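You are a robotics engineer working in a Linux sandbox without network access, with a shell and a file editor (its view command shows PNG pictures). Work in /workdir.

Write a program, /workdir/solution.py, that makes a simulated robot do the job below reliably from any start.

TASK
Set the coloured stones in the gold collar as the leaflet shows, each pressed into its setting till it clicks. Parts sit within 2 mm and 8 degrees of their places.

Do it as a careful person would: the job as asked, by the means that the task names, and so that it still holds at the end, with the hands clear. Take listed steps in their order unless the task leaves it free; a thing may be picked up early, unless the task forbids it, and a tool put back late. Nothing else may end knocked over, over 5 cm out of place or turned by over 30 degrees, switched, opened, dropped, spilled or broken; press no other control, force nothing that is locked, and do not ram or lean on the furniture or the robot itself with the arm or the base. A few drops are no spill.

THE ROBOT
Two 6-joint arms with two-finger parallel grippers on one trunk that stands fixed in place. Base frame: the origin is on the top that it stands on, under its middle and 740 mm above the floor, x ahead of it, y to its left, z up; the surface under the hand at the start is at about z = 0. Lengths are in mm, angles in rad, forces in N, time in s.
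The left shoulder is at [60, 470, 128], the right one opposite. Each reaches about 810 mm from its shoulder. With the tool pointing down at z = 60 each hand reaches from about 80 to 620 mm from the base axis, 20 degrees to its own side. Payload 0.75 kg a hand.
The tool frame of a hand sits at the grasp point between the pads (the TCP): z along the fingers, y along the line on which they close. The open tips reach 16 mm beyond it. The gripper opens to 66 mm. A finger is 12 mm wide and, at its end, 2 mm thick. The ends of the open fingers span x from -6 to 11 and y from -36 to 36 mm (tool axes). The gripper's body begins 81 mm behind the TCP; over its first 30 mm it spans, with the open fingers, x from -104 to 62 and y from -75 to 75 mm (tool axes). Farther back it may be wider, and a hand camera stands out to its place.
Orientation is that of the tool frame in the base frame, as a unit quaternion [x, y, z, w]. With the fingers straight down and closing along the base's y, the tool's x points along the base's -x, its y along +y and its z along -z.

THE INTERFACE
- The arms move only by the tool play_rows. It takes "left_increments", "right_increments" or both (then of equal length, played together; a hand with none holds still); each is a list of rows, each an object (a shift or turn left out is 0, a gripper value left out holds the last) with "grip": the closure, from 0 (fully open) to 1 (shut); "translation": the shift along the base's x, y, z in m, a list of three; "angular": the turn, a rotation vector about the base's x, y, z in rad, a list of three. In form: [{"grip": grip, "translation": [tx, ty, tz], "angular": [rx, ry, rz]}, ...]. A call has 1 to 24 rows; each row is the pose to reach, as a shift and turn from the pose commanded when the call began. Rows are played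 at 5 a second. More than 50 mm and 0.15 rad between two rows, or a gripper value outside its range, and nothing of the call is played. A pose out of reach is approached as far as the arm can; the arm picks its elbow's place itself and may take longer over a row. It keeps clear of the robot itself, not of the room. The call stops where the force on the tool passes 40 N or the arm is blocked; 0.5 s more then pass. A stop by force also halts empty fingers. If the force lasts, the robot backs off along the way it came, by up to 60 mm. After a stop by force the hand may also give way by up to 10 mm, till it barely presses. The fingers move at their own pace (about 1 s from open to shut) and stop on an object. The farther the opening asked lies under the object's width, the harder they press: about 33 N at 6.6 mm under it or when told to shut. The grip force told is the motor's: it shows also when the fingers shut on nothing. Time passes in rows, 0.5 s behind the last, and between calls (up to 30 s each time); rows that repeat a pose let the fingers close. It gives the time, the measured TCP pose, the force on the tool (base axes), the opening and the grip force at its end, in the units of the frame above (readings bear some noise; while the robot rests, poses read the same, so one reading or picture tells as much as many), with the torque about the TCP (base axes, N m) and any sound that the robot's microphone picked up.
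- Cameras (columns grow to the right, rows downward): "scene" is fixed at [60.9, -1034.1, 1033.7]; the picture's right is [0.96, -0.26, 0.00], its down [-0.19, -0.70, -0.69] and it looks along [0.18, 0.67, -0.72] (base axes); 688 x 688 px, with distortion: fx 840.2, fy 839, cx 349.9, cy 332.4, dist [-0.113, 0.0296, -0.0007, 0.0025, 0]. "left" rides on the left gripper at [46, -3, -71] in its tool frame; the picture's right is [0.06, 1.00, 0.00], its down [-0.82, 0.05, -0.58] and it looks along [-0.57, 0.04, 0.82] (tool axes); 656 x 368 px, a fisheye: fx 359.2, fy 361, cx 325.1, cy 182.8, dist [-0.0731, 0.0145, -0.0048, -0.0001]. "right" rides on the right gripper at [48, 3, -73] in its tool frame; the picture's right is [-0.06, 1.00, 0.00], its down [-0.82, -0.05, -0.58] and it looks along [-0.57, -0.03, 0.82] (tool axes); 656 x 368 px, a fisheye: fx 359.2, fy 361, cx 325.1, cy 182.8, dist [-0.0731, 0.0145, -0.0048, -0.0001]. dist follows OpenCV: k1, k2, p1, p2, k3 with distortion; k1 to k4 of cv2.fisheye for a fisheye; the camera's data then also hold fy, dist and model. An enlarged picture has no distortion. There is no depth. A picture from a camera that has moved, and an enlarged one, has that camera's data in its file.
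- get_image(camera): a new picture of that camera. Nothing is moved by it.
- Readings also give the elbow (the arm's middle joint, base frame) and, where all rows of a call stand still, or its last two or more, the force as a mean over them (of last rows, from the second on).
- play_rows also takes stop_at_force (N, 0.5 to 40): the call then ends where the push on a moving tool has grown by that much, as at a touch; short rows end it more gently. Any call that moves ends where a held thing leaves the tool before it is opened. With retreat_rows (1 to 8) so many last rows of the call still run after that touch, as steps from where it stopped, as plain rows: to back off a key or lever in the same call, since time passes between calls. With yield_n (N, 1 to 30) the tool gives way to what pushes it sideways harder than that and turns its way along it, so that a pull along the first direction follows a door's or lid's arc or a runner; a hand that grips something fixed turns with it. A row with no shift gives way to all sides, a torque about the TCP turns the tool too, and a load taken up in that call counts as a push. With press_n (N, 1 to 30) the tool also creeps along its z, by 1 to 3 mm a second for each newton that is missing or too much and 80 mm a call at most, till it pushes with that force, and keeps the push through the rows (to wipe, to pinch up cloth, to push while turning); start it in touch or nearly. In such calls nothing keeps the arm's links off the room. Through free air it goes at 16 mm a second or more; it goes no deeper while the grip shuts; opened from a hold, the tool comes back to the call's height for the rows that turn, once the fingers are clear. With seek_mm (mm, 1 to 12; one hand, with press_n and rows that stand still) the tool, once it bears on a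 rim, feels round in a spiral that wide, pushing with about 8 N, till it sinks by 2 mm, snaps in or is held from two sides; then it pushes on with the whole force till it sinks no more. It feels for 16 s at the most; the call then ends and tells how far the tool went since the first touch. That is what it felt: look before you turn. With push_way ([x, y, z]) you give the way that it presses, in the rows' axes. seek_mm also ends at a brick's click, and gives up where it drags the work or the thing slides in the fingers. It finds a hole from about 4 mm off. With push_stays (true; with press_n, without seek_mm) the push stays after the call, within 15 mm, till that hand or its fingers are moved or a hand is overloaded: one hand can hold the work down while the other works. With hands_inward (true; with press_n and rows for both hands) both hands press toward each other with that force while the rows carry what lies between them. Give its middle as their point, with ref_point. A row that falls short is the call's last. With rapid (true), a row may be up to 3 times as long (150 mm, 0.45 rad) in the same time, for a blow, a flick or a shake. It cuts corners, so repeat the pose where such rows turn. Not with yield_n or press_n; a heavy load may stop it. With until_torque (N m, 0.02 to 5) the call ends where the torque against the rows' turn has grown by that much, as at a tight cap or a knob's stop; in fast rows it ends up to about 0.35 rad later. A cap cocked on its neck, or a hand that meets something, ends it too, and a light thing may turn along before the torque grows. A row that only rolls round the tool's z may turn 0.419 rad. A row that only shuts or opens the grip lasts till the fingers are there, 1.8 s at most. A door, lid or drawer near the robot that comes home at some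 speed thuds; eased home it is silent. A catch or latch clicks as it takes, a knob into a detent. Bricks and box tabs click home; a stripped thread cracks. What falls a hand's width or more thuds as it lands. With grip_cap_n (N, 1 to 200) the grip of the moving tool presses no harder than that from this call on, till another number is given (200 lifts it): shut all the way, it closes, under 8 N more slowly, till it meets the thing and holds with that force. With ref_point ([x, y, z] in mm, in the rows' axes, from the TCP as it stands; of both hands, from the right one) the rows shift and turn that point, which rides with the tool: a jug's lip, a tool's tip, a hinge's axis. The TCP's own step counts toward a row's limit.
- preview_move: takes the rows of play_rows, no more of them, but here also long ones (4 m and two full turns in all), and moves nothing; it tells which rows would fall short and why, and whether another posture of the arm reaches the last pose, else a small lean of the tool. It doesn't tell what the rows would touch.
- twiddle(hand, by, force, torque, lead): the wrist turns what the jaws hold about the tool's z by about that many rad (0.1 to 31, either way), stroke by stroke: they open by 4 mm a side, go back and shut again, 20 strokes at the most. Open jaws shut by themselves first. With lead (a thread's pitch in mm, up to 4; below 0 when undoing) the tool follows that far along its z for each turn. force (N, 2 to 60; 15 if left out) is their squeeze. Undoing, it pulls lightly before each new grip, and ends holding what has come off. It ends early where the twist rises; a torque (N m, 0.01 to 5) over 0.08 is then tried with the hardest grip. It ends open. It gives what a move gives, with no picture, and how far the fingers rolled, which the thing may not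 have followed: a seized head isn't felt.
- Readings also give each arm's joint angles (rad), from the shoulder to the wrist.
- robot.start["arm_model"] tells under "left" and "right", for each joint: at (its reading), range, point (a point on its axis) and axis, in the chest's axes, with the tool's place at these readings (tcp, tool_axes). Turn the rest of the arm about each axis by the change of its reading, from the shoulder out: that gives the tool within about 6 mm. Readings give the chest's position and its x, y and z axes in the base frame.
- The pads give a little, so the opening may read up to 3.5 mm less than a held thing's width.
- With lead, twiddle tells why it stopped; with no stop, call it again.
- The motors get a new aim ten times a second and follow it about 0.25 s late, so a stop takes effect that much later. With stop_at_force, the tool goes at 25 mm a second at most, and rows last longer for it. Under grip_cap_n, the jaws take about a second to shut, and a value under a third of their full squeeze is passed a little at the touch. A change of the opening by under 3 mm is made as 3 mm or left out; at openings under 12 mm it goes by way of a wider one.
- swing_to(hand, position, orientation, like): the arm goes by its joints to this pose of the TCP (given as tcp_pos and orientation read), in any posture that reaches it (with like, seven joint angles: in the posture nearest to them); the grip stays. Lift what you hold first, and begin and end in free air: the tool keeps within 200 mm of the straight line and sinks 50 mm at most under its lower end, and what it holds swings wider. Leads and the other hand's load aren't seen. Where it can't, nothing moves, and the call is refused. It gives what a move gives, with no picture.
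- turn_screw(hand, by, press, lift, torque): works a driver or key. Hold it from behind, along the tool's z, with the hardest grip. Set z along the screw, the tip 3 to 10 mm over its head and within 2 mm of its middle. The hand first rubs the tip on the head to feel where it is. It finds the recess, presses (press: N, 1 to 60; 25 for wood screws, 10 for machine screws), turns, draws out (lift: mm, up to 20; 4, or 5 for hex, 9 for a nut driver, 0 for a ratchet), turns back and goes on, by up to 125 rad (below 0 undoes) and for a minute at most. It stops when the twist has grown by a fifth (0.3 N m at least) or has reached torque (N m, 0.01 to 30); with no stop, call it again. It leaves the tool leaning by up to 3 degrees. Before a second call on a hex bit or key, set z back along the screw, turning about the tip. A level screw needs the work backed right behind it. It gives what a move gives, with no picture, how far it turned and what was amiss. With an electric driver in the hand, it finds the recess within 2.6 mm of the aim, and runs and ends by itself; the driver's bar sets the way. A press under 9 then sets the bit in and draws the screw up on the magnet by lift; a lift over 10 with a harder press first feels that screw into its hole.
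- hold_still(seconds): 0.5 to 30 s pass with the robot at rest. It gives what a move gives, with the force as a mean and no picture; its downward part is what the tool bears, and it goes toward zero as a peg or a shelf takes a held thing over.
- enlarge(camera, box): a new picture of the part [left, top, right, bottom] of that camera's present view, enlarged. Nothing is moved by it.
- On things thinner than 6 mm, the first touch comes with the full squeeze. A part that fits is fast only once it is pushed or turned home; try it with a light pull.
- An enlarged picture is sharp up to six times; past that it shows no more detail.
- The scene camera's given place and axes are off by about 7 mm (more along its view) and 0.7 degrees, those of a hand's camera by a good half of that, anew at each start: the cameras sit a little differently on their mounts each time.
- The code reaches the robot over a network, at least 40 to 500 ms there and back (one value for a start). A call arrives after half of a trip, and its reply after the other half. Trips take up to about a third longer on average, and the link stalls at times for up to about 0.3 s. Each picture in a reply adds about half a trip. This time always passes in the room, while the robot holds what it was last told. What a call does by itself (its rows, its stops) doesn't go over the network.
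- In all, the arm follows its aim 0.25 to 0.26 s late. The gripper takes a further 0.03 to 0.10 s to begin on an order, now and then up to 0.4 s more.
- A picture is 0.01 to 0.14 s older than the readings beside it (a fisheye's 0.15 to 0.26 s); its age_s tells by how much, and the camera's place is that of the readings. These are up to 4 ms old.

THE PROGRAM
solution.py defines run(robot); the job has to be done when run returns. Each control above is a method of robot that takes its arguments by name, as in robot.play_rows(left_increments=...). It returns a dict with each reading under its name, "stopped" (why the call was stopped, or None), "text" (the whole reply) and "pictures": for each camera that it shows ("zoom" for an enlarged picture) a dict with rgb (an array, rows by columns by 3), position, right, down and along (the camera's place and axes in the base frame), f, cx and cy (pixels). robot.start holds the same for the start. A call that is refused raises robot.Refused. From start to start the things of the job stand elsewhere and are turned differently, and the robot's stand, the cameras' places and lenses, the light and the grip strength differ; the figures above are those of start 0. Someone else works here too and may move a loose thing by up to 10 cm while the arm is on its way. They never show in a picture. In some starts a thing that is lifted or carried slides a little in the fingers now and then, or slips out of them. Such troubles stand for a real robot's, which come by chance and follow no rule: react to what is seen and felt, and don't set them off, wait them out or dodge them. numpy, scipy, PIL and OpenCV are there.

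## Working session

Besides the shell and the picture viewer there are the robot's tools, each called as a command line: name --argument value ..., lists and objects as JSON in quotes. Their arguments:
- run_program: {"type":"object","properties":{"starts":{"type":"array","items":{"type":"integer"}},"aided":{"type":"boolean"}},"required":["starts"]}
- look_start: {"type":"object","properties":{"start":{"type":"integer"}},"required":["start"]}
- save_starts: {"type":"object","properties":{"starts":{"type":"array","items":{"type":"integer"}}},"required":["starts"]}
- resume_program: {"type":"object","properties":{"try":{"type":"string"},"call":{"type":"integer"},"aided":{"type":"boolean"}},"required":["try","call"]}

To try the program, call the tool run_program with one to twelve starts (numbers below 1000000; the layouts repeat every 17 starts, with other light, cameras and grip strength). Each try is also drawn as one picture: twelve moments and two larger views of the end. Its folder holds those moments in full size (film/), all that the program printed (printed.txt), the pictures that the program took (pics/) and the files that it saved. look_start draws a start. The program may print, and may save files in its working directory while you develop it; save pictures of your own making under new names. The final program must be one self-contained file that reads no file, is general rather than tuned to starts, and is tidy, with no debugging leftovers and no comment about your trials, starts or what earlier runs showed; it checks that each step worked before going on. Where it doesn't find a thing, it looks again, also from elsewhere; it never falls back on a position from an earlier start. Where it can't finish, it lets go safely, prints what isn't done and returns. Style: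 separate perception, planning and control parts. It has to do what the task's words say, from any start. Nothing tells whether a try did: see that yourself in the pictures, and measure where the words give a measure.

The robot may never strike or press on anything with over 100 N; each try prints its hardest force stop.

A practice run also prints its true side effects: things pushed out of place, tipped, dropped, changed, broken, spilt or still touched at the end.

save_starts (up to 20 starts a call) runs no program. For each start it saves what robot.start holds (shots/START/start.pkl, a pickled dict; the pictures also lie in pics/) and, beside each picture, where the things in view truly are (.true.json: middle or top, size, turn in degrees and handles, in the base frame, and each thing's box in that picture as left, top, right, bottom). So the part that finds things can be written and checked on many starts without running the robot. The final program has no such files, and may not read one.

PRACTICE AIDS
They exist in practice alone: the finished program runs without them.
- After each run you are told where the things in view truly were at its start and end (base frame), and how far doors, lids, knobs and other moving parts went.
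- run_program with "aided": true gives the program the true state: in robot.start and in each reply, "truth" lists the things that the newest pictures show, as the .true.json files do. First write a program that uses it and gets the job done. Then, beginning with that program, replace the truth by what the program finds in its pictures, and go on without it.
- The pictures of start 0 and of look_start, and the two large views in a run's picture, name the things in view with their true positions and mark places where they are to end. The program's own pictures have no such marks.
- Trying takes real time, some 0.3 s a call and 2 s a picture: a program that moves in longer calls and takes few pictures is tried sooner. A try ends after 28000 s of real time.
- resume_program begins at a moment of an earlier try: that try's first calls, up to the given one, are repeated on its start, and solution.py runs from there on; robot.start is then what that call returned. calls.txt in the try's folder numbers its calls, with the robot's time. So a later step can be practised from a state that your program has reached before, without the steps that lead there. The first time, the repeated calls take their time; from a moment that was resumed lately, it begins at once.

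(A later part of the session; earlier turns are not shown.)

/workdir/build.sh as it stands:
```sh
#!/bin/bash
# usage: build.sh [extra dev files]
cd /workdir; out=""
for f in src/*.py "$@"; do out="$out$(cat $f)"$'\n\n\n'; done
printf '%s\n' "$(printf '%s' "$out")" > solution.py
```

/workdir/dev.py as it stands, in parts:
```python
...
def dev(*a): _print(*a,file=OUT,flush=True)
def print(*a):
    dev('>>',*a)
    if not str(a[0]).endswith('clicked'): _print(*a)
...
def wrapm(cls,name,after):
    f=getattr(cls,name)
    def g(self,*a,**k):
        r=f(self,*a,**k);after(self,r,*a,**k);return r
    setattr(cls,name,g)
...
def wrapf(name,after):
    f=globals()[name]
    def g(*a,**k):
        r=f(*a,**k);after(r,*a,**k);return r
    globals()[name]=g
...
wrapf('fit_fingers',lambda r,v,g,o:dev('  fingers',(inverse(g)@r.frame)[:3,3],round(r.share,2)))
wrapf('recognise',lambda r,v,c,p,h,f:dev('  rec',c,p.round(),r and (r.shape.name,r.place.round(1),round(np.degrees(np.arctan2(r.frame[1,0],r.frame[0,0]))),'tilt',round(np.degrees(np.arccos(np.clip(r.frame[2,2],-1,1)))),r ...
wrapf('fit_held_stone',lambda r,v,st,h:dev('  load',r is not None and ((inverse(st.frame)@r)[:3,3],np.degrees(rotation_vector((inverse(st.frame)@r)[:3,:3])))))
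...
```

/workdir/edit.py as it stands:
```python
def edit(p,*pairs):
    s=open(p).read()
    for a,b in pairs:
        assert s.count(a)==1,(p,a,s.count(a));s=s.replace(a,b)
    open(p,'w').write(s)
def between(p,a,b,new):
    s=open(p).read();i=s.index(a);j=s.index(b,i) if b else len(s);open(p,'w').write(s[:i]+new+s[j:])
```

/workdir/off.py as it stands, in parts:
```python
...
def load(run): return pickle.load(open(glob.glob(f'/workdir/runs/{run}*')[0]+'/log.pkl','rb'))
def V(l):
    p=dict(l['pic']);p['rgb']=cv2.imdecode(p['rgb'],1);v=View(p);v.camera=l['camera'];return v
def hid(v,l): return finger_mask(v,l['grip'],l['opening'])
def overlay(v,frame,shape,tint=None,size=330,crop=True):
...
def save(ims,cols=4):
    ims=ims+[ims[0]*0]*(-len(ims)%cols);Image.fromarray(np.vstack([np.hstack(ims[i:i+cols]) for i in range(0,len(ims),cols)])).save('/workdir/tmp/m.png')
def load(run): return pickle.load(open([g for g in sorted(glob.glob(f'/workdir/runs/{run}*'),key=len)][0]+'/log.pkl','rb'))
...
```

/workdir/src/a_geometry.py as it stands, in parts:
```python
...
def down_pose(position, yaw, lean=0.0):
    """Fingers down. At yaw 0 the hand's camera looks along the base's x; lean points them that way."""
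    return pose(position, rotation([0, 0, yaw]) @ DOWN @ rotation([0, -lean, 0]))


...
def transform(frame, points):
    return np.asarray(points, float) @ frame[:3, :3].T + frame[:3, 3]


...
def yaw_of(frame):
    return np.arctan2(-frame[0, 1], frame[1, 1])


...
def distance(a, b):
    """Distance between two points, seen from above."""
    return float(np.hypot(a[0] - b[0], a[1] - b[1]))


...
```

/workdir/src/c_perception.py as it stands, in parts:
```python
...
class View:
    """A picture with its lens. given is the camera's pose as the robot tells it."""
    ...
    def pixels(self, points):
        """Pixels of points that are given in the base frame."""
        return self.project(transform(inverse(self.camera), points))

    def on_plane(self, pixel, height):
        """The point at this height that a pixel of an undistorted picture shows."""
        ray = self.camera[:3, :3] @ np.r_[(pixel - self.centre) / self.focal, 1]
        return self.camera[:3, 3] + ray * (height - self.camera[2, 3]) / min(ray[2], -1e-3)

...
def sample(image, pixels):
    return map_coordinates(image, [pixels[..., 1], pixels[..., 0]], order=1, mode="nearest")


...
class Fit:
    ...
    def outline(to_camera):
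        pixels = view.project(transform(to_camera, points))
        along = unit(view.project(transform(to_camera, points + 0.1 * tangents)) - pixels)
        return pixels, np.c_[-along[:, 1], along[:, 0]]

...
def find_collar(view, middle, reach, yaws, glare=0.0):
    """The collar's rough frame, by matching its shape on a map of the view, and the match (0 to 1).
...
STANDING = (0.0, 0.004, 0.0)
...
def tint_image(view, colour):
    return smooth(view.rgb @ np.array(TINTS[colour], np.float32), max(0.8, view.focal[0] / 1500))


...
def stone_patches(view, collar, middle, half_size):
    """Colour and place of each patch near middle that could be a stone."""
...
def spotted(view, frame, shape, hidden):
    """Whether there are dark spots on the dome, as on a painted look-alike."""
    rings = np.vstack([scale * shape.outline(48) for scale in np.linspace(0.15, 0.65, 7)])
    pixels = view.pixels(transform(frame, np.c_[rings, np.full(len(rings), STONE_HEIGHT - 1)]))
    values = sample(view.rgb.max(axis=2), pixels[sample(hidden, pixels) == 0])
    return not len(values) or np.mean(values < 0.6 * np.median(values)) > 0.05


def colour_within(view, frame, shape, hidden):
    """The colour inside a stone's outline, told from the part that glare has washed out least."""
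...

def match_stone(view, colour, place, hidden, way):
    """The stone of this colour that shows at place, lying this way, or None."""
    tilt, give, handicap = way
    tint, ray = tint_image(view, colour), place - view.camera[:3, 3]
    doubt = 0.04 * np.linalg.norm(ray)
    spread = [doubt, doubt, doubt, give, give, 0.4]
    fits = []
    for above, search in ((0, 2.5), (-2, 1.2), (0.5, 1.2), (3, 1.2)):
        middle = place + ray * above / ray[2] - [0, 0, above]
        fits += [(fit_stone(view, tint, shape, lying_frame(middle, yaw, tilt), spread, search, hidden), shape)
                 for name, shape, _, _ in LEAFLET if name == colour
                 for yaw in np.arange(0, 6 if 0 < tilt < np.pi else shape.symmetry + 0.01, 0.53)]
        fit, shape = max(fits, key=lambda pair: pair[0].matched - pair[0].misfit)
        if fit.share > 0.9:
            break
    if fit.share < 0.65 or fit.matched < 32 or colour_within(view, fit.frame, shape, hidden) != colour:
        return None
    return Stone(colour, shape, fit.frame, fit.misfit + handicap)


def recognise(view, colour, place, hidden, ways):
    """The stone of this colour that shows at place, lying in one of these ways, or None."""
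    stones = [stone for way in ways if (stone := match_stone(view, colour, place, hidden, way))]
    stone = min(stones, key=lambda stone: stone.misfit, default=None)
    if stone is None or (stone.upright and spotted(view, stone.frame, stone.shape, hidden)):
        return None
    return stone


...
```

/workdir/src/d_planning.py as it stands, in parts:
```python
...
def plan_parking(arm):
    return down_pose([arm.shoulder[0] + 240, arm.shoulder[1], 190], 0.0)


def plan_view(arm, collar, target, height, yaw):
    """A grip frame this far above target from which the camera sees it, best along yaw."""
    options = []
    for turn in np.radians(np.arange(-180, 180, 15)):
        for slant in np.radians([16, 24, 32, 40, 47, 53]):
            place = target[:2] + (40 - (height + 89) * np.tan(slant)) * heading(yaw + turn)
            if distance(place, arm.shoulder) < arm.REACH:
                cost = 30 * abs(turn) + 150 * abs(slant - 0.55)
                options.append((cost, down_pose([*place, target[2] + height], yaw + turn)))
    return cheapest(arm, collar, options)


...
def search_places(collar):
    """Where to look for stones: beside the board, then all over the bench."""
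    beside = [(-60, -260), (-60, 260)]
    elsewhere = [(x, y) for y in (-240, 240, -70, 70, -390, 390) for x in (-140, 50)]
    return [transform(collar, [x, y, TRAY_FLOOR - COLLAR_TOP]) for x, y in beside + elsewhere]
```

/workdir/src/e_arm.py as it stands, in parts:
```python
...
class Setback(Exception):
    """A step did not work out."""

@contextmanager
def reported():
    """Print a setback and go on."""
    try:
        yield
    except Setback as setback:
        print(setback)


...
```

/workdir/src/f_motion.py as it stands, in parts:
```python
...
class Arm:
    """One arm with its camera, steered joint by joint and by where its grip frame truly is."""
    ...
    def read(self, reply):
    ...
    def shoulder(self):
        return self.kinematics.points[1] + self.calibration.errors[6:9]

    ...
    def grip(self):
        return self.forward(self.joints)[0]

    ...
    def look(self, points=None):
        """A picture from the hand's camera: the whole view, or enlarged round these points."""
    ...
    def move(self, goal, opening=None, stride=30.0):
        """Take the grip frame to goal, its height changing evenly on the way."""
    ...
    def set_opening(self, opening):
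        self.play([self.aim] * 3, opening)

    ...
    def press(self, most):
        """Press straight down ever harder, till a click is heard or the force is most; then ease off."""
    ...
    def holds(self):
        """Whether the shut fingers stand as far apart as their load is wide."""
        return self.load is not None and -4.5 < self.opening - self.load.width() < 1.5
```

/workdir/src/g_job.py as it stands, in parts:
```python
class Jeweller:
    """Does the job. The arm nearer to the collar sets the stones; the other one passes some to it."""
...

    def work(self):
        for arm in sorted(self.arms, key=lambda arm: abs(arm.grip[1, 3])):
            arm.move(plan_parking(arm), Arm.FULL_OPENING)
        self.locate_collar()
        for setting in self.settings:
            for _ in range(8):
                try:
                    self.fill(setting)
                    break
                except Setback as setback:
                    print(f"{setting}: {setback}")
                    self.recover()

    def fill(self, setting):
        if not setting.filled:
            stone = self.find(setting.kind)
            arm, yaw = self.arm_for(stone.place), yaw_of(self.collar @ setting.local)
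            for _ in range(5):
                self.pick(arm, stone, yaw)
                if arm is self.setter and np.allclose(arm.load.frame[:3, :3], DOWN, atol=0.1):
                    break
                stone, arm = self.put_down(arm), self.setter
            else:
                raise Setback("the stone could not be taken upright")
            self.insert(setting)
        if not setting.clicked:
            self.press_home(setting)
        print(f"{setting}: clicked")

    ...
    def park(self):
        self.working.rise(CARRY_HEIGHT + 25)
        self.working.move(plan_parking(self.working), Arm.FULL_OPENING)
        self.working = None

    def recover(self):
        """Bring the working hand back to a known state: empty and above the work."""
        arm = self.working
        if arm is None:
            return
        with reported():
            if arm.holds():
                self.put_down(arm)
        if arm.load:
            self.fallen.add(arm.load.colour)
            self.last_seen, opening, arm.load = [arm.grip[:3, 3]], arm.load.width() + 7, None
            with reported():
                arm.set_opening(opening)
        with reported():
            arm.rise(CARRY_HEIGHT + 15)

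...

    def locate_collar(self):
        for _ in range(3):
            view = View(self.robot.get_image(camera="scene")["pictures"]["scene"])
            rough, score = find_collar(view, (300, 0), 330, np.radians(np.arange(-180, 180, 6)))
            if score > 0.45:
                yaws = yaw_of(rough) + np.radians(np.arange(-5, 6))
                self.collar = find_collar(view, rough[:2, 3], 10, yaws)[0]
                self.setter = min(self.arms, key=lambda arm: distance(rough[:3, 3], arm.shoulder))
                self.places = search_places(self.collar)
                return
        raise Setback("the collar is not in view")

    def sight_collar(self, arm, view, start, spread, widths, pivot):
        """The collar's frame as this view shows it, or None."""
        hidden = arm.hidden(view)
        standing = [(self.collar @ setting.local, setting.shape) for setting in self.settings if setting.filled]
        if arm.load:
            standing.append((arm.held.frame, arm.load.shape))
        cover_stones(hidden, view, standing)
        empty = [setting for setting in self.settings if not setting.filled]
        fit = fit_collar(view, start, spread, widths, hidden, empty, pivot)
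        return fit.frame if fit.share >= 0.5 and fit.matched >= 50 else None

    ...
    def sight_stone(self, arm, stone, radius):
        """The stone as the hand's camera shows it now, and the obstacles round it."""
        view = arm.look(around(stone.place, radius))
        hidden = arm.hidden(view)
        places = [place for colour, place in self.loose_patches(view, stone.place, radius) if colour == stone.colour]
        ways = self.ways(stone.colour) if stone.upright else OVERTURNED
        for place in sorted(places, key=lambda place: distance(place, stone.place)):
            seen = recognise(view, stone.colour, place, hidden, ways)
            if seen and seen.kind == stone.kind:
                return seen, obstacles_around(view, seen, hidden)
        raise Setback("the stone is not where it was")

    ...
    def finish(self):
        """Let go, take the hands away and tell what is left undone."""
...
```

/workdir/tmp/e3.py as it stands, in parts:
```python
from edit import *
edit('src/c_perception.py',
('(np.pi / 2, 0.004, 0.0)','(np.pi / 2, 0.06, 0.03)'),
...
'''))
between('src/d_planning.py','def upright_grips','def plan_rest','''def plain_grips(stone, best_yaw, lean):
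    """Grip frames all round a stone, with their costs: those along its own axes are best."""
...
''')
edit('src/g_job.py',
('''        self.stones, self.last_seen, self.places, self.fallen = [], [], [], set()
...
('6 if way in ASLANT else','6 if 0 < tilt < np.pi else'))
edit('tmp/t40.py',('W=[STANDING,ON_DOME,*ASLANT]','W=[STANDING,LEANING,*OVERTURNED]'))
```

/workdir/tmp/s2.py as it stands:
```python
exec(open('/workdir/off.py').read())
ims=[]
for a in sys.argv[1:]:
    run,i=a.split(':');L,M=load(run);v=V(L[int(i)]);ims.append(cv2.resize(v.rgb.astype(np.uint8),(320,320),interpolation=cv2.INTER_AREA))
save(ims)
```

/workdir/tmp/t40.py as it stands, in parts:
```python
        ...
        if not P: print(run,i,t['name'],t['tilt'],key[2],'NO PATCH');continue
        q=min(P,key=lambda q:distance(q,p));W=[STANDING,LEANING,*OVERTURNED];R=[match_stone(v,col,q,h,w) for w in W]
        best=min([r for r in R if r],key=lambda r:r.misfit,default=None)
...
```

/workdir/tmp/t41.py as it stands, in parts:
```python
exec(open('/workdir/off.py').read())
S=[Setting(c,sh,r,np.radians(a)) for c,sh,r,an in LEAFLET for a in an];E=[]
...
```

run_program --starts '[325,547,10,12]' --aided true

```text
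start 325: the program ran to its end; ended at 1562 s after 905 calls; force stops 0; side effects: none; picture: runs/029_start325/film.png
truly, at the start (base frame, mm): white round stone middle [338.0, -325.0, 10.0], turned -94.0 degrees; green square stone middle [259.0, 216.0, 10.0], turned 121.0 degrees; yellow round stone middle [309.0, 246.0, 10.0], turned 58.0 degrees; red square stone middle [357.0, -369.0, 10.0], turned -60.0 degrees; yellow round stone middle [282.0, -312.0, 10.0], turned -24.0 degrees; green square stone middle [299.0, 149.0, 10.0], turned 116.0 degrees; white round stone middle [321.0, -401.0, 10.0], turned 59.0 degrees; blue oval stone middle [348.0, 178.0, 10.0], turned 93.0 degrees; teal oval stone middle [353.0, 226.0, 10.0], turned 11.0 degrees; red oval stone middle [304.0, 197.0, 10.0], turned 29.0 degrees; red oval stone middle [246.0, -344.0, 10.0], turned 19.0 degrees; teal oval stone middle [255.0, 168.0, 10.0], turned -48.0 degrees; blue oval stone middle [265.0, -388.0, 10.0], turned -3.0 degrees; stone tray middle [302.0, -357.0, 6.0], turned -103.0 degrees; stone tray middle [304.0, 197.0, 6.0], turned -59.0 degrees; leaflet middle [533.0, -202.0, 133.0], turned -92.0 degrees
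truly, at the end (base frame, mm): white round stone middle [284.0, -139.0, 27.0], turned -108.0 degrees; green square stone middle [261.0, -18.0, 27.0], turned 46.0 degrees; yellow round stone middle [245.0, -42.0, 27.0], turned 75.0 degrees; red square stone middle [240.0, -70.0, 27.0], turned -180.0 degrees; yellow round stone middle [245.0, -98.0, 27.0], turned -21.0 degrees; green square stone middle [261.0, -122.0, 27.0], turned 132.0 degrees; white round stone middle [284.0, -2.0, 27.0], turned 55.0 degrees; blue oval stone middle [255.0, -155.0, 27.0], turned 143.0 degrees; teal oval stone middle [228.0, -13.0, 27.0], turned 57.0 degrees; red oval stone middle [213.0, -50.0, 27.0], turned 75.0 degrees; red oval stone middle [213.0, -90.0, 27.0], turned 101.0 degrees; teal oval stone middle [228.0, -127.0, 27.0], turned -57.0 degrees; blue oval stone middle [255.0, 15.0, 27.0], turned 34.0 degrees; red ladybird earring middle [344.0, 446.0, 5.0], turned -132.0 degrees; red ladybird earring middle [271.0, 449.0, 5.0], turned -129.0 degrees; white ladybird earring middle [339.0, 379.0, 5.0], turned -102.0 degrees
INJECTED DROP red square stone insert [286. -85.]
red square stone at +0 degrees: dropped
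INJECTED DROP blue oval stone insert [298. -76.]
blue oval stone at +55 degrees: dropped
INJECTED DROP blue oval stone put_down [251. -39.]
blue oval stone at +55 degrees: dropped
blue oval stone at +55 degrees: the fingers did not get down beside the stone
blue oval stone at +55 degrees: the fingers did not get down beside the stone
All stones are set and have clicked.

start 547: the program ran to its end; ended at 1454 s after 911 calls; force stops 0; side effects: none; picture: runs/029_start547/film.png
truly, at the start (base frame, mm): white round stone middle [301.0, -368.0, 10.0], turned -76.0 degrees; green square stone middle [214.0, 180.0, 10.0], turned 92.0 degrees; yellow round stone middle [272.0, 182.0, 10.0], turned 30.0 degrees; red square stone middle [333.0, -405.0, 10.0], turned -42.0 degrees; yellow round stone middle [244.0, -374.0, 10.0], turned -6.0 degrees; green square stone middle [217.0, 102.0, 10.0], turned 88.0 degrees; white round stone middle [309.0, -446.0, 10.0], turned 77.0 degrees; blue oval stone middle [275.0, 104.0, 10.0], turned 64.0 degrees; teal oval stone middle [302.0, 145.0, 10.0], turned -17.0 degrees; red oval stone middle [245.0, 142.0, 10.0], turned 1.0 degrees; red oval stone middle [219.0, -415.0, 10.0], turned 37.0 degrees; teal oval stone middle [188.0, 140.0, 10.0], turned -77.0 degrees; blue oval stone middle [251.0, -452.0, 10.0], turned 15.0 degrees; leaflet middle [554.0, 610.0, 133.0], turned -90.0 degrees; white ladybird earring middle [409.0, 397.0, 5.0], turned -48.0 degrees; red ladybird earring middle [344.0, 396.0, 5.0], turned -132.0 degrees
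truly, at the end (base frame, mm): white round stone middle [284.0, -189.0, 27.0], turned -77.0 degrees; green square stone middle [261.0, -68.0, 27.0], turned 47.0 degrees; yellow round stone middle [245.0, -92.0, 27.0], turned 30.0 degrees; red square stone middle [240.0, -120.0, 27.0], turned 90.0 degrees; yellow round stone middle [245.0, -148.0, 27.0], turned -6.0 degrees; green square stone middle [261.0, -172.0, 27.0], turned 44.0 degrees; white round stone middle [284.0, -52.0, 27.0], turned 78.0 degrees; blue oval stone middle [255.0, -205.0, 27.0], turned 144.0 degrees; teal oval stone middle [242.0, 30.0, 6.0], turned 155.0 degrees; red oval stone middle [213.0, -140.0, 27.0], turned -75.0 degrees; red oval stone middle [213.0, -100.0, 27.0], turned 79.0 degrees; teal oval stone middle [228.0, -177.0, 27.0], turned -57.0 degrees; blue oval stone middle [255.0, -35.0, 27.0], turned 34.0 degrees; stone tray middle [276.0, -410.0, 6.0], turned -85.0 degrees; red ladybird earring middle [271.0, 399.0, 5.0], turned -129.0 degrees; green ladybird earring middle [207.0, 401.0, 5.0], turned -127.0 degrees
INJECTED DROP green square stone put_down [228.   9.]
green square stone at +44 degrees: dropped
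INJECTED DROP teal oval stone insert [250. -73.]
teal oval stone at -33 degrees: dropped
INJECTED DROP teal oval stone put_down [231. -30.]
teal oval stone at +33 degrees: dropped
teal oval stone at +33 degrees: the stone is not where it was
teal oval stone at +33 degrees: the stone is not where it was
teal oval stone at +33 degrees: the stone is not where it was
teal oval stone at +33 degrees: the stone is not where it was
teal oval stone at +33 degrees: the stone is not where it was
teal oval stone at +33 degrees: the stone is not where it was
teal oval stone at +33 degrees: the stone is not where it was
Not done: teal oval stone at +33 degrees

start 10: the program ran to its end; ended at 1579 s after 780 calls; force stops 0; side effects: none; picture: runs/029_start10/film.png
truly, at the start (base frame, mm): white round stone middle [300.0, -286.0, 10.0], turned -95.0 degrees; green square stone middle [240.0, 238.0, 10.0], turned 79.0 degrees; yellow round stone middle [297.0, 227.0, 10.0], turned 17.0 degrees; red square stone middle [318.0, -330.0, 10.0], turned -61.0 degrees; yellow round stone middle [244.0, -272.0, 10.0], turned -25.0 degrees; green square stone middle [226.0, 161.0, 10.0], turned 75.0 degrees; white round stone middle [282.0, -361.0, 10.0], turned 58.0 degrees; blue oval stone middle [283.0, 151.0, 10.0], turned 52.0 degrees; teal oval stone middle [318.0, 184.0, 10.0], turned -30.0 degrees; red oval stone middle [262.0, 194.0, 10.0], turned -12.0 degrees; red oval stone middle [207.0, -303.0, 10.0], turned 18.0 degrees; teal oval stone middle [206.0, 205.0, 10.0], turned -89.0 degrees; blue oval stone middle [225.0, -348.0, 10.0], turned -4.0 degrees; white ladybird earring middle [409.0, 447.0, 5.0], turned -48.0 degrees; red ladybird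 earring middle [344.0, 446.0, 5.0], turned -132.0 degrees; green ladybird earring middle [412.0, 373.0, 5.0], turned -109.0 degrees
truly, at the end (base frame, mm): white round stone middle [284.0, -139.0, 27.0], turned -108.0 degrees; green square stone middle [261.0, -18.0, 27.0], turned 46.0 degrees; yellow round stone middle [245.0, -42.0, 27.0], turned 15.0 degrees; red square stone middle [240.0, -70.0, 27.0], turned 0.0 degrees; yellow round stone middle [245.0, -98.0, 27.0], turned -26.0 degrees; green square stone middle [261.0, -122.0, 27.0], turned 45.0 degrees; white round stone middle [284.0, -2.0, 27.0], turned 58.0 degrees; blue oval stone middle [255.0, -155.0, 27.0], turned -37.0 degrees; teal oval stone middle [228.0, -127.0, 27.0], turned -56.0 degrees; red oval stone middle [213.0, -50.0, 27.0], turned -101.0 degrees; red oval stone middle [213.0, -90.0, 27.0], turned 101.0 degrees; teal oval stone middle [228.0, -13.0, 27.0], turned -126.0 degrees; blue oval stone middle [255.0, 15.0, 27.0], turned 32.0 degrees; red ladybird earring middle [344.0, 446.0, 5.0], turned -132.0 degrees; green ladybird earring middle [207.0, 451.0, 5.0], turned -127.0 degrees; green ladybird earring middle [412.0, 373.0, 5.0], turned -109.0 degrees
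white round stone at -66 degrees: the right arm was stopped: stopped in row 5 (right hand): the held thing left the tool; the commanded pose is now the measured one
All stones are set and have clicked.

start 12: the program ran to its end; ended at 1059 s after 697 calls; force stops 0; side effects: none; picture: runs/029_start12/film.png
truly, at the start (base frame, mm): white round stone middle [308.0, -383.0, 10.0], turned -79.0 degrees; green square stone middle [135.0, 100.0, 10.0], turned 105.0 degrees; yellow round stone middle [191.0, 115.0, 10.0], turned 43.0 degrees; red square stone middle [338.0, -421.0, 10.0], turned -45.0 degrees; yellow round stone middle [250.0, -386.0, 10.0], turned -9.0 degrees; green square stone middle [156.0, 25.0, 10.0], turned 101.0 degrees; white round stone middle [312.0, -461.0, 10.0], turned 74.0 degrees; blue oval stone middle [212.0, 40.0, 10.0], turned 77.0 degrees; teal oval stone middle [228.0, 85.0, 10.0], turned -4.0 degrees; red oval stone middle [173.0, 70.0, 10.0], turned 14.0 degrees; red oval stone middle [224.0, -426.0, 10.0], turned 34.0 degrees; teal oval stone middle [118.0, 55.0, 10.0], turned -64.0 degrees; blue oval stone middle [254.0, -464.0, 10.0], turned 12.0 degrees; leaflet middle [554.0, 560.0, 133.0], turned -90.0 degrees; stone tray middle [281.0, -424.0, 6.0], turned -88.0 degrees; white ladybird earring middle [409.0, 347.0, 5.0], turned -48.0 degrees
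truly, at the end (base frame, mm): white round stone middle [284.0, -239.0, 27.0], turned -80.0 degrees; green square stone middle [261.0, -118.0, 27.0], turned -135.0 degrees; yellow round stone middle [245.0, -142.0, 27.0], turned 27.0 degrees; red square stone middle [240.0, -170.0, 27.0], turned -180.0 degrees; yellow round stone middle [245.0, -198.0, 27.0], turned -92.0 degrees; green square stone middle [261.0, -222.0, 27.0], turned 135.0 degrees; white round stone middle [284.0, -102.0, 27.0], turned 75.0 degrees; blue oval stone middle [255.0, -255.0, 27.0], turned 142.0 degrees; teal oval stone middle [228.0, -113.0, 27.0], turned 57.0 degrees; red oval stone middle [213.0, -190.0, 27.0], turned 101.0 degrees; red oval stone middle [213.0, -150.0, 27.0], turned 79.0 degrees; teal oval stone middle [228.0, -227.0, 27.0], turned -57.0 degrees; blue oval stone middle [255.0, -85.0, 27.0], turned 31.0 degrees; stone tray middle [281.0, -424.0, 6.0], turned -88.0 degrees; drying card middle [275.0, 560.0, 6.0], turned -90.0 degrees; red ladybird earring middle [271.0, 349.0, 5.0], turned -129.0 degrees
INJECTED DROP green square stone put_down [156.  23.]
green square stone at +44 degrees: dropped
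INJECTED DROP green square stone insert [ 226. -123.]
green square stone at +44 degrees: dropped
INJECTED DROP yellow round stone insert [ 259. -343.]
yellow round stone at -22 degrees: dropped
All stones are set and have clicked.
```

```bash
cd /workdir; grep -n -B14 -A16 -m1 'the right arm was stopped' runs/029_start10/dev.txt | cut -c1-260; echo ....; grep -n -A12 'INJECTED DROP teal oval stone put_down' runs/029_start547/dev.txt | cut -c1-170
```

```text
23-  lined [-0.64  0.35  0.  ] call 27
24-  lowered 8.6 [ -81.28 -111.51  -12.24] 3.9 take
25-  picked white round stone [ 0.05 -0.    4.41] 14.4 call 29
26-  move off [-1.44 -2.04 -3.85  0.46  0.55  0.11] rise
27-  move off [ 2.31 -2.75  3.76  0.61  0.22  0.12] carry
28- [7] call 32 right measure_load ('white round stone', [301.0, -107.0, 51.0], -95.0, 0)
29-  load (array([ 0.42, -0.35, -0.37]), array([ 0., -0., -0.]))
30-  move off [-0.64  2.56 -3.23 -0.03  0.45 -0.21] carry
31- [8] call 34 right insert ('white round stone', [282.0, -136.0, 45.0], -95.0, 0)
32-  collar [-0.14 -0.75  0.11  0.18  0.21 -0.01] 225 0.73
33-  lined [ 0.49 -0.33  0.  ] call 36
34- [9] call 37 right insert ('white round stone', [283.0, -138.0, 35.0], -95.0, 1)
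35-  collar [-0.27  0.33  0.08  0.25  0.04  0.02] 196 0.62
36-   TEXT 42 ['stopped in row 5 (right hand): the held thing left the tool; the commanded pose is now the measured one']
37:>> white round stone at -66 degrees: the right arm was stopped: stopped in row 5 (right hand): the held thing left the tool; the commanded pose is now the measured one
38- [10] call 47 right survey 
39- [11] call 48 right survey 
40-  rec yellow [ 248. -272.   10.] ('round', array([ 249.2, -272.1,    9.8]), 4, 'tilt', 0, np.float64(0.09))
41- [12] call 49 right survey 
42-  rec white [ 288. -137.   27.] ('round', array([ 290.6, -136.9,   23.8]), 0, 'tilt', 0, np.float64(0.44))
43-  rec white [ 291. -137.   27.] ('round', array([ 289. , -137.1,   26.6]), 52, 'tilt', 9, np.float64(0.47))
44- [13] call 52 right sight_stone ('white round stone', [284.0, -138.0, 28.0], -110.0, 0)
45-  rec white [ 287. -136.   27.] ('round', array([ 287. , -136.1,   27.4]), 0, 'tilt', 0, np.float64(0.29))
46- [14] call 55 right sight_stone ('white round stone', [284.0, -138.0, 28.0], -110.0, 0)
47-  rec white [ 287. -136.   27.] ('round', array([ 286.4, -135.9,   28.3]), 0, 'tilt', 0, np.float64(0.4))
48-  lined [ 0.39 -0.02  0.  ] call 58
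49-  lowered 6.8 [1.51 0.83 6.17] 4.9 take
50-  picked white round stone [ 0.32 -0.    3.96] 14.4 call 60
51- [15] call 63 right measure_load ('white round stone', [298.0, -107.0, 50.0], -109.0, 1)
52-  load (array([-0.02, -0.18, -0.4 ]), array([ 0.  , -0.  , -0.01]))
53- [16] call 65 right insert ('white round stone', [284.0, -138.0, 49.0], -109.0, 1)
....
447:>> INJECTED DROP teal oval stone put_down [231. -30.]
448->> teal oval stone at +33 degrees: dropped
449- [106] call 702 right survey 
450- [107] call 703 right survey 
451-  rec teal [267.   9.  10.] ('oval', array([273.4,  14.5,  -0.3]), 61, 'tilt', 0, np.float64(0.18))
452-  rec teal [270.  13.  10.] ('oval', array([273.7,  14.7,  -0.8]), 61, 'tilt', 0, np.float64(0.17))
453- [108] call 706 right sight_stone ('blue oval stone', [255.0, -35.0, 27.0], 34.0, 0)
454-  rec teal [266.   9.  10.] ('oval', array([266.3,   9.8,   4.6]), 64, 'tilt', 0, np.float64(0.45))
455- [109] call 709 right sight_stone ('teal oval stone', [242.0, 30.0, 6.0], 155.0, 0)
456-  rec teal [265.   9.  10.] None
457->> teal oval stone at +33 degrees: the stone is not where it was
458- [110] call 716 left survey 
459- [111] call 717 left survey 
```

```bash
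cd /workdir; python tmp/s2.py 029_start547:108 029_start547:109 029_start10:13 029_start10:14; sed -n 37,44p runs/029_start10/calls.txt; grep -n 'rec teal' runs/029_start547/dev.txt | tail -12 | cut -c1-140
```

```text
37 63.6 s get_image
38 66.5 s play_rows
39 68.9 s play_rows
40 71.3 s play_rows
41 73.7 s play_rows
42 75.5 s play_rows
43 77.6 s play_rows
44 79.4 s play_rows
463:  rec teal [266.   9.  10.] None
468:  rec teal [260.   9.  10.] ('oval', array([266.3,   8.9,  -0. ]), 63, 'tilt', 0, np.float64(0.14))
471:  rec teal [266.   9.  10.] None
475:  rec teal [260.   9.  10.] ('oval', array([266.3,   9. ,   0. ]), 64, 'tilt', 0, np.float64(0.13))
478:  rec teal [266.   9.  10.] None
483:  rec teal [260.   9.  10.] ('oval', array([266.2,   8.7,   0.7]), 63, 'tilt', 0, np.float64(0.13))
486:  rec teal [266.   9.  10.] None
491:  rec teal [260.   9.  10.] ('oval', array([266.1,   8.7,   0.7]), 63, 'tilt', 0, np.float64(0.14))
493:  rec teal [266.   9.  10.] None
498:  rec teal [260.   9.  10.] ('oval', array([266.3,   8.7,   0.2]), 64, 'tilt', 0, np.float64(0.14))
501:  rec teal [266.   9.  10.] None
505:  rec teal [260.   9.  10.] ('oval', array([266.1,   8.4,   0.7]), 64, 'tilt', 0, np.float64(0.15))
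```

View /workdir/tmp/m.png

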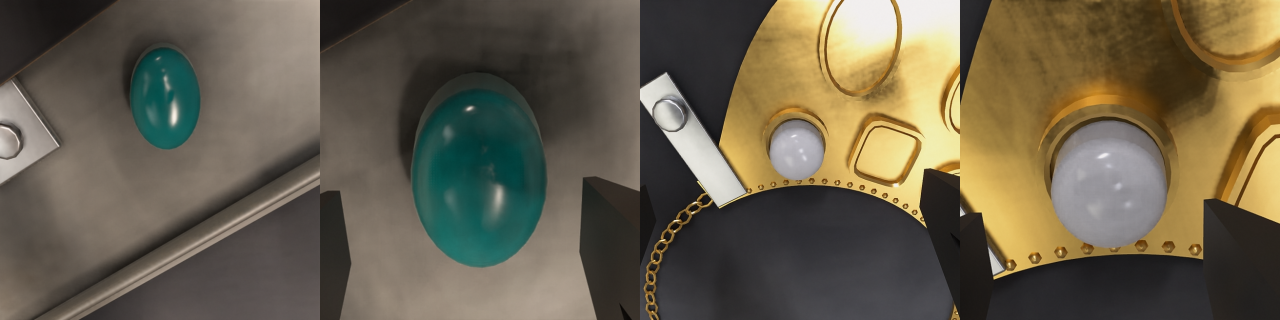

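```bash
cd /workdir; ./build.sh; cat > tmp/t42.py <<'EOF'
exec(open('/workdir/off.py').read())
ims=[]
for a in sys.argv[1:]:
    run,i,col=a.split(':');L,M=load(run);l=L[int(i)];v=V(l);h=hid(v,l);mid=v.on_plane(v.size/2,10)
    for c,q in stone_patches(v,l['collar'],mid,30):
        if c!=col: continue
        fs=fit_stone;rec=[]
        def fit_stone(*a,**k):
            f=fs(*a,**k);rec.append((f,a[2]));return f
        s=match_stone(v,c,q,h,STANDING);fit_stone=fs
        f,sh=max(rec,key=lambda r:r[0].matched-r[0].misfit)
        rings=np.vstack([sc*sh.outline(48) for sc in np.linspace(.15,.65,7)]);px=v.pixels(transform(f.frame,np.c_[rings,np.full(len(rings),11)]));val=sample(v.rgb.max(axis=2),px)
        print(a,q,s,f.share,f.matched,f.misfit,colour_within(v,f.frame,sh,h),spotted(v,f.frame,sh,h),np.percentile(val,[2,5,50,90]))
        ims.append(overlay(v,f.frame,sh,size=320));t=tint_image(v,c);w=copy(v);w.rgb=np.repeat((t*2+60).clip(0,255)[...,None],3,2);ims.append(overlay(w,f.frame,sh,t,size=320))
save(ims)
EOF
grep -n '^ \[11[1-6]\]' runs/029_start547/dev.txt | cut -c1-80; python tmp/t42.py 029_start547:109:teal 029_start547:112:teal
```

```text
459: [111] call 717 left survey 
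462: [112] call 722 right sight_stone ('blue oval stone', [255.0, -35.0, 27.0], 
465: [113] call 728 left survey 
466: [114] call 729 left survey 
469: [115] call 730 left survey 
470: [116] call 735 right sight_stone ('blue oval stone', [255.0, -35.0, 27.0], 
029_start547:109:teal [265.53   8.98  10.  ] None 0.5 32 0.6559335473795826 teal False [ 56.92  59.    83.43 103.43]
029_start547:112:teal [266.04   8.83  10.  ] None 0.609375 39 0.5399271594611046 teal False [ 80.71  83.4   97.2  168.39]
```

View /workdir/tmp/m.png

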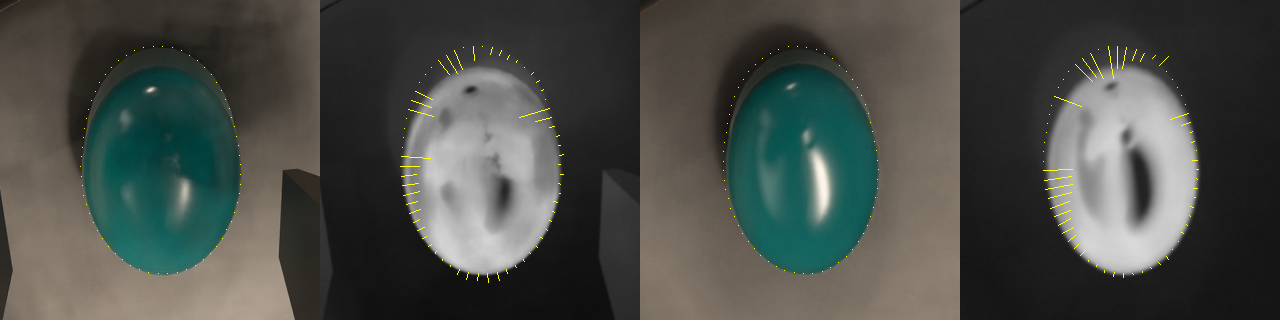

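```bash
cd /workdir; cat > tmp/e4.py <<'EOF'
from edit import *
edit('src/c_perception.py',
('''def match_stone(view, colour, place, hidden, way):''','''def match_stone(view, colour, place, hidden, way, least):'''),
('''    if fit.share < 0.65 or fit.matched < 32 or colour''','''    if fit.share < least or fit.matched < 48 * least or colour'''),
('''def recognise(view, colour, place, hidden, ways):
    """The stone of this colour that shows at place, lying in one of these ways, or None."""
    stones = [stone for way in ways if (stone := match_stone(view, colour, place, hidden, way))]
''','''def recognise(view, colour, place, hidden, ways, least=0.65):
    """The stone of this colour at place, lying in one of these ways; None if under least of its outline fits."""
    stones = [stone for way in ways if (stone := match_stone(view, colour, place, hidden, way, least))]
'''))
edit('src/g_job.py',('recognise(view, stone.colour, place, hidden, ways)','recognise(view, stone.colour, place, hidden, ways, least=0.45)'))
edit('dev.py',("lambda r,v,c,p,h,f:dev('  rec'","lambda r,v,c,p,h,f,least=0:dev('  rec'"))
edit('tmp/t40.py',('match_stone(v,col,q,h,w)',"match_stone(v,col,q,h,w,.65 if l['tag']=='survey' else .45)"))
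EOF
PYTHONPATH=. python tmp/e4.py; ./build.sh
cat > tmp/t43.py <<'EOF'
exec(open('/workdir/off.py').read())
for run in sorted(glob.glob('runs/0[12]*')):
    try: L,M=load(run[5:]);txt=open(run+'/dev.txt').read()
    except Exception: continue
    if run[5:8] in('024','025','026','019','021'): continue
    n=txt.count('not where it was');
    last={};out=[]
    for i,l in enumerate(L):
        for t in l.get('truth') or []:
            key=(t['name'],t.get('id'),)
        if l['tag']=='sight_stone' and f'[{i}] call' in txt:
            seg=txt.split(f'[{i}] call')[1].split('\n')
            if any('not where it was' in s for s in seg[:4]) and 'INJECTED' not in txt.split(f'[{i}] call')[0][-1500:]:
                out.append((i,seg[0].split('sight_stone')[1]))
    if out: print(run,out[:2])
EOF
python tmp/t43.py; python - <<'EOF'
import json,glob
print(json.load(open(sorted(glob.glob('/workdir/shots/0/pics/*scene*.true.json'))[0])).__repr__()[:700])
EOF
```

```text
runs/013_start3 [(6, ''), (7, '')]
runs/016_start12 [(39, " ('red oval stone', [173.0, 70.0, 10.0], 14.0, 0)")]
runs/018_start4 [(119, " ('red oval stone', [194.0, 202.0, 10.0], -24.0, 0)")]
runs/018_start8 [(6, " ('red square stone', [289.0, -342.0, 10.0], -65.0, 0)")]
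runs/020_start0 [(30, " ('green square stone', [140.0, 66.0, 10.0], 75.0, 0)"), (76, " ('green square stone', [140.0, 66.0, 10.0], 75.0, 0)")]
runs/020_start11 [(64, " ('red oval stone', [182.0, 212.0, 10.0], 34.0, 0)")]
runs/022_start0 [(97, " ('teal oval stone', [119.0, 110.0, 10.0], -89.0, 0)"), (98, " ('red oval stone', [175.0, 100.0, 10.0], -11.0, 0)")]
runs/022_start2 [(107, " ('red oval stone', [363.0, 194.0, 10.0], 27.0, 0)")]
runs/023_start436 [(5, " ('red square stone', [312.0, -316.0, 10.0], -55.0, 0)")]
runs/023_start547 [(115, " ('red oval stone', [219.0, -415.0, 10.0], 37.0, 0)")]
runs/023_start769 [(83, " ('red oval stone', [251.0, 210.0, 10.0], -26.0, 0)")]
runs/027_start325 [(101, " ('yellow round stone', [270.0, -290.0, 10.0], 103.0, 146)"), (104, " ('yellow round stone', [270.0, -290.0, 10.0], 103.0, 146)")]
runs/027_start547 [(144, " ('red oval stone', [219.0, -415.0, 10.0], 37.0, 0)")]
runs/027_start658 [(58, " ('green square stone', [139.0, -4.0, 10.0], 21.0, 145)"), (644, " ('teal oval stone', [217.0, -85.0, 24.0], 137.0, 180)")]
runs/027_start9 [(118, " ('green square stone', [239.0, -70.0, 29.0], -2.0, 90)"), (121, " ('green square stone', [239.0, -70.0, 29.0], -2.0, 90)")]
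runs/028_start325 [(83, " ('blue oval stone', [246.0, 67.0, 6.0], -134.0, 0)"), (88, " ('blue oval stone', [246.0, 67.0, 6.0], -134.0, 0)")]
runs/028_start547 [(62, " ('red square stone', [253.0, -398.0, 10.0], -49.0, 0)")]
runs/028_start9 [(59, " ('red square stone', [202.0, -259.0, 10.0], -64.0, 0)")]
runs/029_start547 [(120, " ('blue oval stone', [255.0, -35.0, 27.0], 34.0, 0)"), (124, " ('blue oval stone', [255.0, -35.0, 27.0], 34.0, 0)")]
{'time_s': 0.0, 'things': [{'name': 'white round stone', 'centre': [321.0, -398.0, 10.0], 'size': [16.0, 16.0, 12.0], 'yaw': -91.0, 'tilt': 0, 'foot_top_z': [4.0, 16.0], 'box': [396, 478, 407, 491]}, {'name': 'green square stone', 'centre': [153.0, 143.0, 10.0], 'size': [16.0, 16.0, 12.0], 'yaw': 80.0, 'tilt': 0, 'foot_top_z': [4.0, 16.0], 'box': [222, 259, 230, 268]}, {'name': 'yellow round stone', 'centre': [211.0, 133.0, 10.0], 'size': [16.0, 16.0, 12.0], 'yaw': 17.0, 'tilt': 0, 'foot_top_z': [4.0, 16.0], 'box': [253, 258, 262, 266]}, {'name': 'red square stone', 'centre': [342.0, -441.0, 10.0], 'size': [16.0, 16.0, 12.0], 'yaw': -58.0, 'tilt': 0, 'foot_top_z': [4.0, 16.0], 'box': [418, 5
```

```bash
cd /workdir; cat > tmp/e5.py <<'EOF'
from edit import *
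edit('src/d_planning.py',
('''def plan_view(arm''','''def plan_lookout(arm):
    """A grip frame from which the hand's camera looks across the middle of the bench."""
    return down_pose([arm.shoulder[0] + 220, 0.55 * arm.shoulder[1], 230], -np.sign(arm.shoulder[1]) * np.pi / 2)


def plan_view(arm'''))
edit('src/e_arm.py',
('''@contextmanager
def reported():
    """Print a setback and go on."""
    try:
        yield
    except Setback as setback:
        print(setback)
''','''@contextmanager
def reported(step):
    """Print why a step did not work out, be it a setback or a fit that broke down, and go on."""
    try:
        yield
    except (Setback, ValueError, cv2.error) as reason:
        print(f"{step}: {reason}")
'''))
between('src/g_job.py','    def work(self):','    def fill(self','''    def work(self):
        for arm in sorted(self.arms, key=lambda arm: abs(arm.grip[1, 3])):
            with reported("making room"):
                arm.move(plan_parking(arm), Arm.FULL_OPENING)
        self.locate_collar()
        for setting in self.settings:
            for _ in range(8):
                with reported(setting):
                    self.fill(setting)
                    break
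                self.recover()

''')
between('src/g_job.py','    def locate_collar(self):','    def sight_collar','''    def bench_views(self):
        """Views of the bench: the scene camera's, each hand's, and the scene camera's again."""
        for arm in (None, *self.arms, None):
            if arm is None:
                yield View(self.robot.get_image(camera="scene")["pictures"]["scene"])
            else:
                arm.move(plan_lookout(arm))
                view = arm.look()
                arm.move(plan_parking(arm))
                yield view

    def locate_collar(self):
        for view in self.bench_views():
            rough, score = find_collar(view, (300, 0), 330, np.radians(np.arange(-180, 180, 6)))
            if score > 0.45:
                yaws = yaw_of(rough) + np.radians(np.arange(-5, 6))
                self.collar = find_collar(view, rough[:2, 3], 10, yaws)[0]
                self.setter = min(self.arms, key=lambda arm: distance(rough[:3, 3], arm.shoulder))
                self.places = search_places(self.collar)
                return
        raise Setback("the collar is not in view")

''')
edit('src/g_job.py',
('''        with reported():
            if arm.holds():''','''        with reported("putting the stone down"):
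            if arm.holds():'''),
('''            with reported():
                arm.set_opening(opening)
        with reported():
''','''            with reported("letting go"):
                arm.set_opening(opening)
        with reported("lifting the hand"):
'''),
('''            with reported():
                arm.press(36)''','''            with reported(setting):
                arm.press(36)'''),
('''            with reported():
                self.park()''','''            with reported("parking"):
                self.park()'''),
('''    try:
        with reported():
            jeweller.work()
    finally:
        jeweller.finish()''','''    try:
        with reported("The job was given up"):
            jeweller.work()
    finally:
        jeweller.finish()'''))
EOF
PYTHONPATH=. python tmp/e5.py
cat > blind.py <<'EOF'
# experiment: the scene camera shows nothing, only the first three stones are set
_init=View.__init__
def _blind(self,p):
    _init(self,p)
    if self.size[0]==688 and self.size[1]==688 and self.dist.any(): self.rgb[:]=90
View.__init__=_blind
wrapf('find_collar',lambda r,v,*a:dev('  find',r[0][:3,3],np.degrees(yaw_of(r[0])),r[1]))
wrapm(Jeweller,'locate_collar',lambda s,r:setattr(s,'settings',s.settings))
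_fill=Jeweller.fill
def fill(self,setting):
    if self.settings.index(setting) in(0,2): _fill(self,setting)
Jeweller.fill=fill
EOF
./build.sh dev.py blind.py; python -c "import solution"
```

```text
(no output)
```

run_program --starts '[1,12]' --aided true

```text
start 1: the program ran to its end; ended at 215 s after 144 calls; force stops 0; side effects: none; picture: runs/030_start1/film.png
truly, at the start (base frame, mm): white round stone middle [292.0, -309.0, 10.0], turned -107.0 degrees; green square stone middle [371.0, 206.0, 10.0], turned 94.0 degrees; yellow round stone middle [429.0, 211.0, 10.0], turned 31.0 degrees; red square stone middle [300.0, -356.0, 10.0], turned -73.0 degrees; yellow round stone middle [239.0, -284.0, 10.0], turned -37.0 degrees; green square stone middle [377.0, 129.0, 10.0], turned 89.0 degrees; white round stone middle [258.0, -379.0, 10.0], turned 46.0 degrees; blue oval stone middle [434.0, 133.0, 10.0], turned 66.0 degrees; teal oval stone middle [460.0, 174.0, 10.0], turned -15.0 degrees; red oval stone middle [403.0, 170.0, 10.0], turned 3.0 degrees; red oval stone middle [197.0, -307.0, 10.0], turned 6.0 degrees; teal oval stone middle [346.0, 166.0, 10.0], turned -75.0 degrees; blue oval stone middle [206.0, -355.0, 10.0], turned -15.0 degrees; white ladybird earring middle [409.0, 447.0, 5.0], turned -48.0 degrees; red ladybird earring middle [344.0, 446.0, 5.0], turned -132.0 degrees; stone tray middle [249.0, -332.0, 6.0], turned -115.0 degrees
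truly, at the end (base frame, mm): white round stone middle [284.0, -139.0, 27.0], turned -106.0 degrees; green square stone middle [376.0, 206.0, 10.0], turned 94.0 degrees; yellow round stone middle [434.0, 210.0, 10.0], turned 32.0 degrees; red square stone middle [300.0, -356.0, 10.0], turned -73.0 degrees; yellow round stone middle [239.0, -284.0, 10.0], turned -37.0 degrees; green square stone middle [261.0, -122.0, 27.0], turned 44.0 degrees; white round stone middle [258.0, -379.0, 10.0], turned 46.0 degrees; blue oval stone middle [440.0, 133.0, 10.0], turned 66.0 degrees; teal oval stone middle [465.0, 174.0, 10.0], turned -15.0 degrees; red oval stone middle [408.0, 169.0, 10.0], turned 3.0 degrees; red oval stone middle [197.0, -307.0, 10.0], turned 6.0 degrees; teal oval stone middle [351.0, 165.0, 10.0], turned -75.0 degrees; blue oval stone middle [206.0, -355.0, 10.0], turned -15.0 degrees; red ladybird earring middle [344.0, 446.0, 5.0], turned -132.0 degrees; red ladybird earring middle [271.0, 449.0, 5.0], turned -129.0 degrees; white ladybird earring middle [339.0, 379.0, 5.0], turned -102.0 degrees
Not done: white round stone at +66 degrees; green square stone at +44 degrees; yellow round stone at -22 degrees; yellow round stone at +22 degrees; red square stone at +0 degrees; blue oval stone at -55 degrees; blue oval stone at +55 degrees; teal oval stone at -33 degrees; teal oval stone at +33 degrees; red oval stone at -11 degrees; red oval stone at +11 degrees

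start 12: the program ran to its end; ended at 185 s after 127 calls; force stops 0; side effects: none; picture: runs/030_start12/film.png
truly, at the start (base frame, mm): white round stone middle [308.0, -383.0, 10.0], turned -79.0 degrees; green square stone middle [135.0, 100.0, 10.0], turned 105.0 degrees; yellow round stone middle [191.0, 115.0, 10.0], turned 43.0 degrees; red square stone middle [338.0, -421.0, 10.0], turned -45.0 degrees; yellow round stone middle [250.0, -386.0, 10.0], turned -9.0 degrees; green square stone middle [156.0, 25.0, 10.0], turned 101.0 degrees; white round stone middle [312.0, -461.0, 10.0], turned 74.0 degrees; blue oval stone middle [212.0, 40.0, 10.0], turned 77.0 degrees; teal oval stone middle [228.0, 85.0, 10.0], turned -4.0 degrees; red oval stone middle [173.0, 70.0, 10.0], turned 14.0 degrees; red oval stone middle [224.0, -426.0, 10.0], turned 34.0 degrees; teal oval stone middle [118.0, 55.0, 10.0], turned -64.0 degrees; blue oval stone middle [254.0, -464.0, 10.0], turned 12.0 degrees; leaflet middle [554.0, 560.0, 133.0], turned -90.0 degrees; stone tray middle [281.0, -424.0, 6.0], turned -88.0 degrees; white ladybird earring middle [409.0, 347.0, 5.0], turned -48.0 degrees
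truly, at the end (base frame, mm): white round stone middle [284.0, -239.0, 27.0], turned -80.0 degrees; green square stone middle [135.0, 100.0, 10.0], turned 105.0 degrees; yellow round stone middle [191.0, 115.0, 10.0], turned 43.0 degrees; red square stone middle [338.0, -421.0, 10.0], turned -45.0 degrees; yellow round stone middle [250.0, -386.0, 10.0], turned -9.0 degrees; green square stone middle [261.0, -222.0, 27.0], turned 133.0 degrees; white round stone middle [312.0, -461.0, 10.0], turned 74.0 degrees; blue oval stone middle [212.0, 40.0, 10.0], turned 77.0 degrees; teal oval stone middle [228.0, 85.0, 10.0], turned -4.0 degrees; red oval stone middle [173.0, 70.0, 10.0], turned 14.0 degrees; red oval stone middle [224.0, -426.0, 10.0], turned 34.0 degrees; teal oval stone middle [118.0, 55.0, 10.0], turned -64.0 degrees; blue oval stone middle [254.0, -464.0, 10.0], turned 13.0 degrees; stone tray middle [281.0, -424.0, 6.0], turned -88.0 degrees; drying card middle [275.0, 560.0, 6.0], turned -90.0 degrees; red ladybird earring middle [271.0, 349.0, 5.0], turned -129.0 degrees
Not done: white round stone at +66 degrees; green square stone at +44 degrees; yellow round stone at -22 degrees; yellow round stone at +22 degrees; red square stone at +0 degrees; blue oval stone at -55 degrees; blue oval stone at +55 degrees; teal oval stone at -33 degrees; teal oval stone at +33 degrees; red oval stone at -11 degrees; red oval stone at +11 degrees
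```

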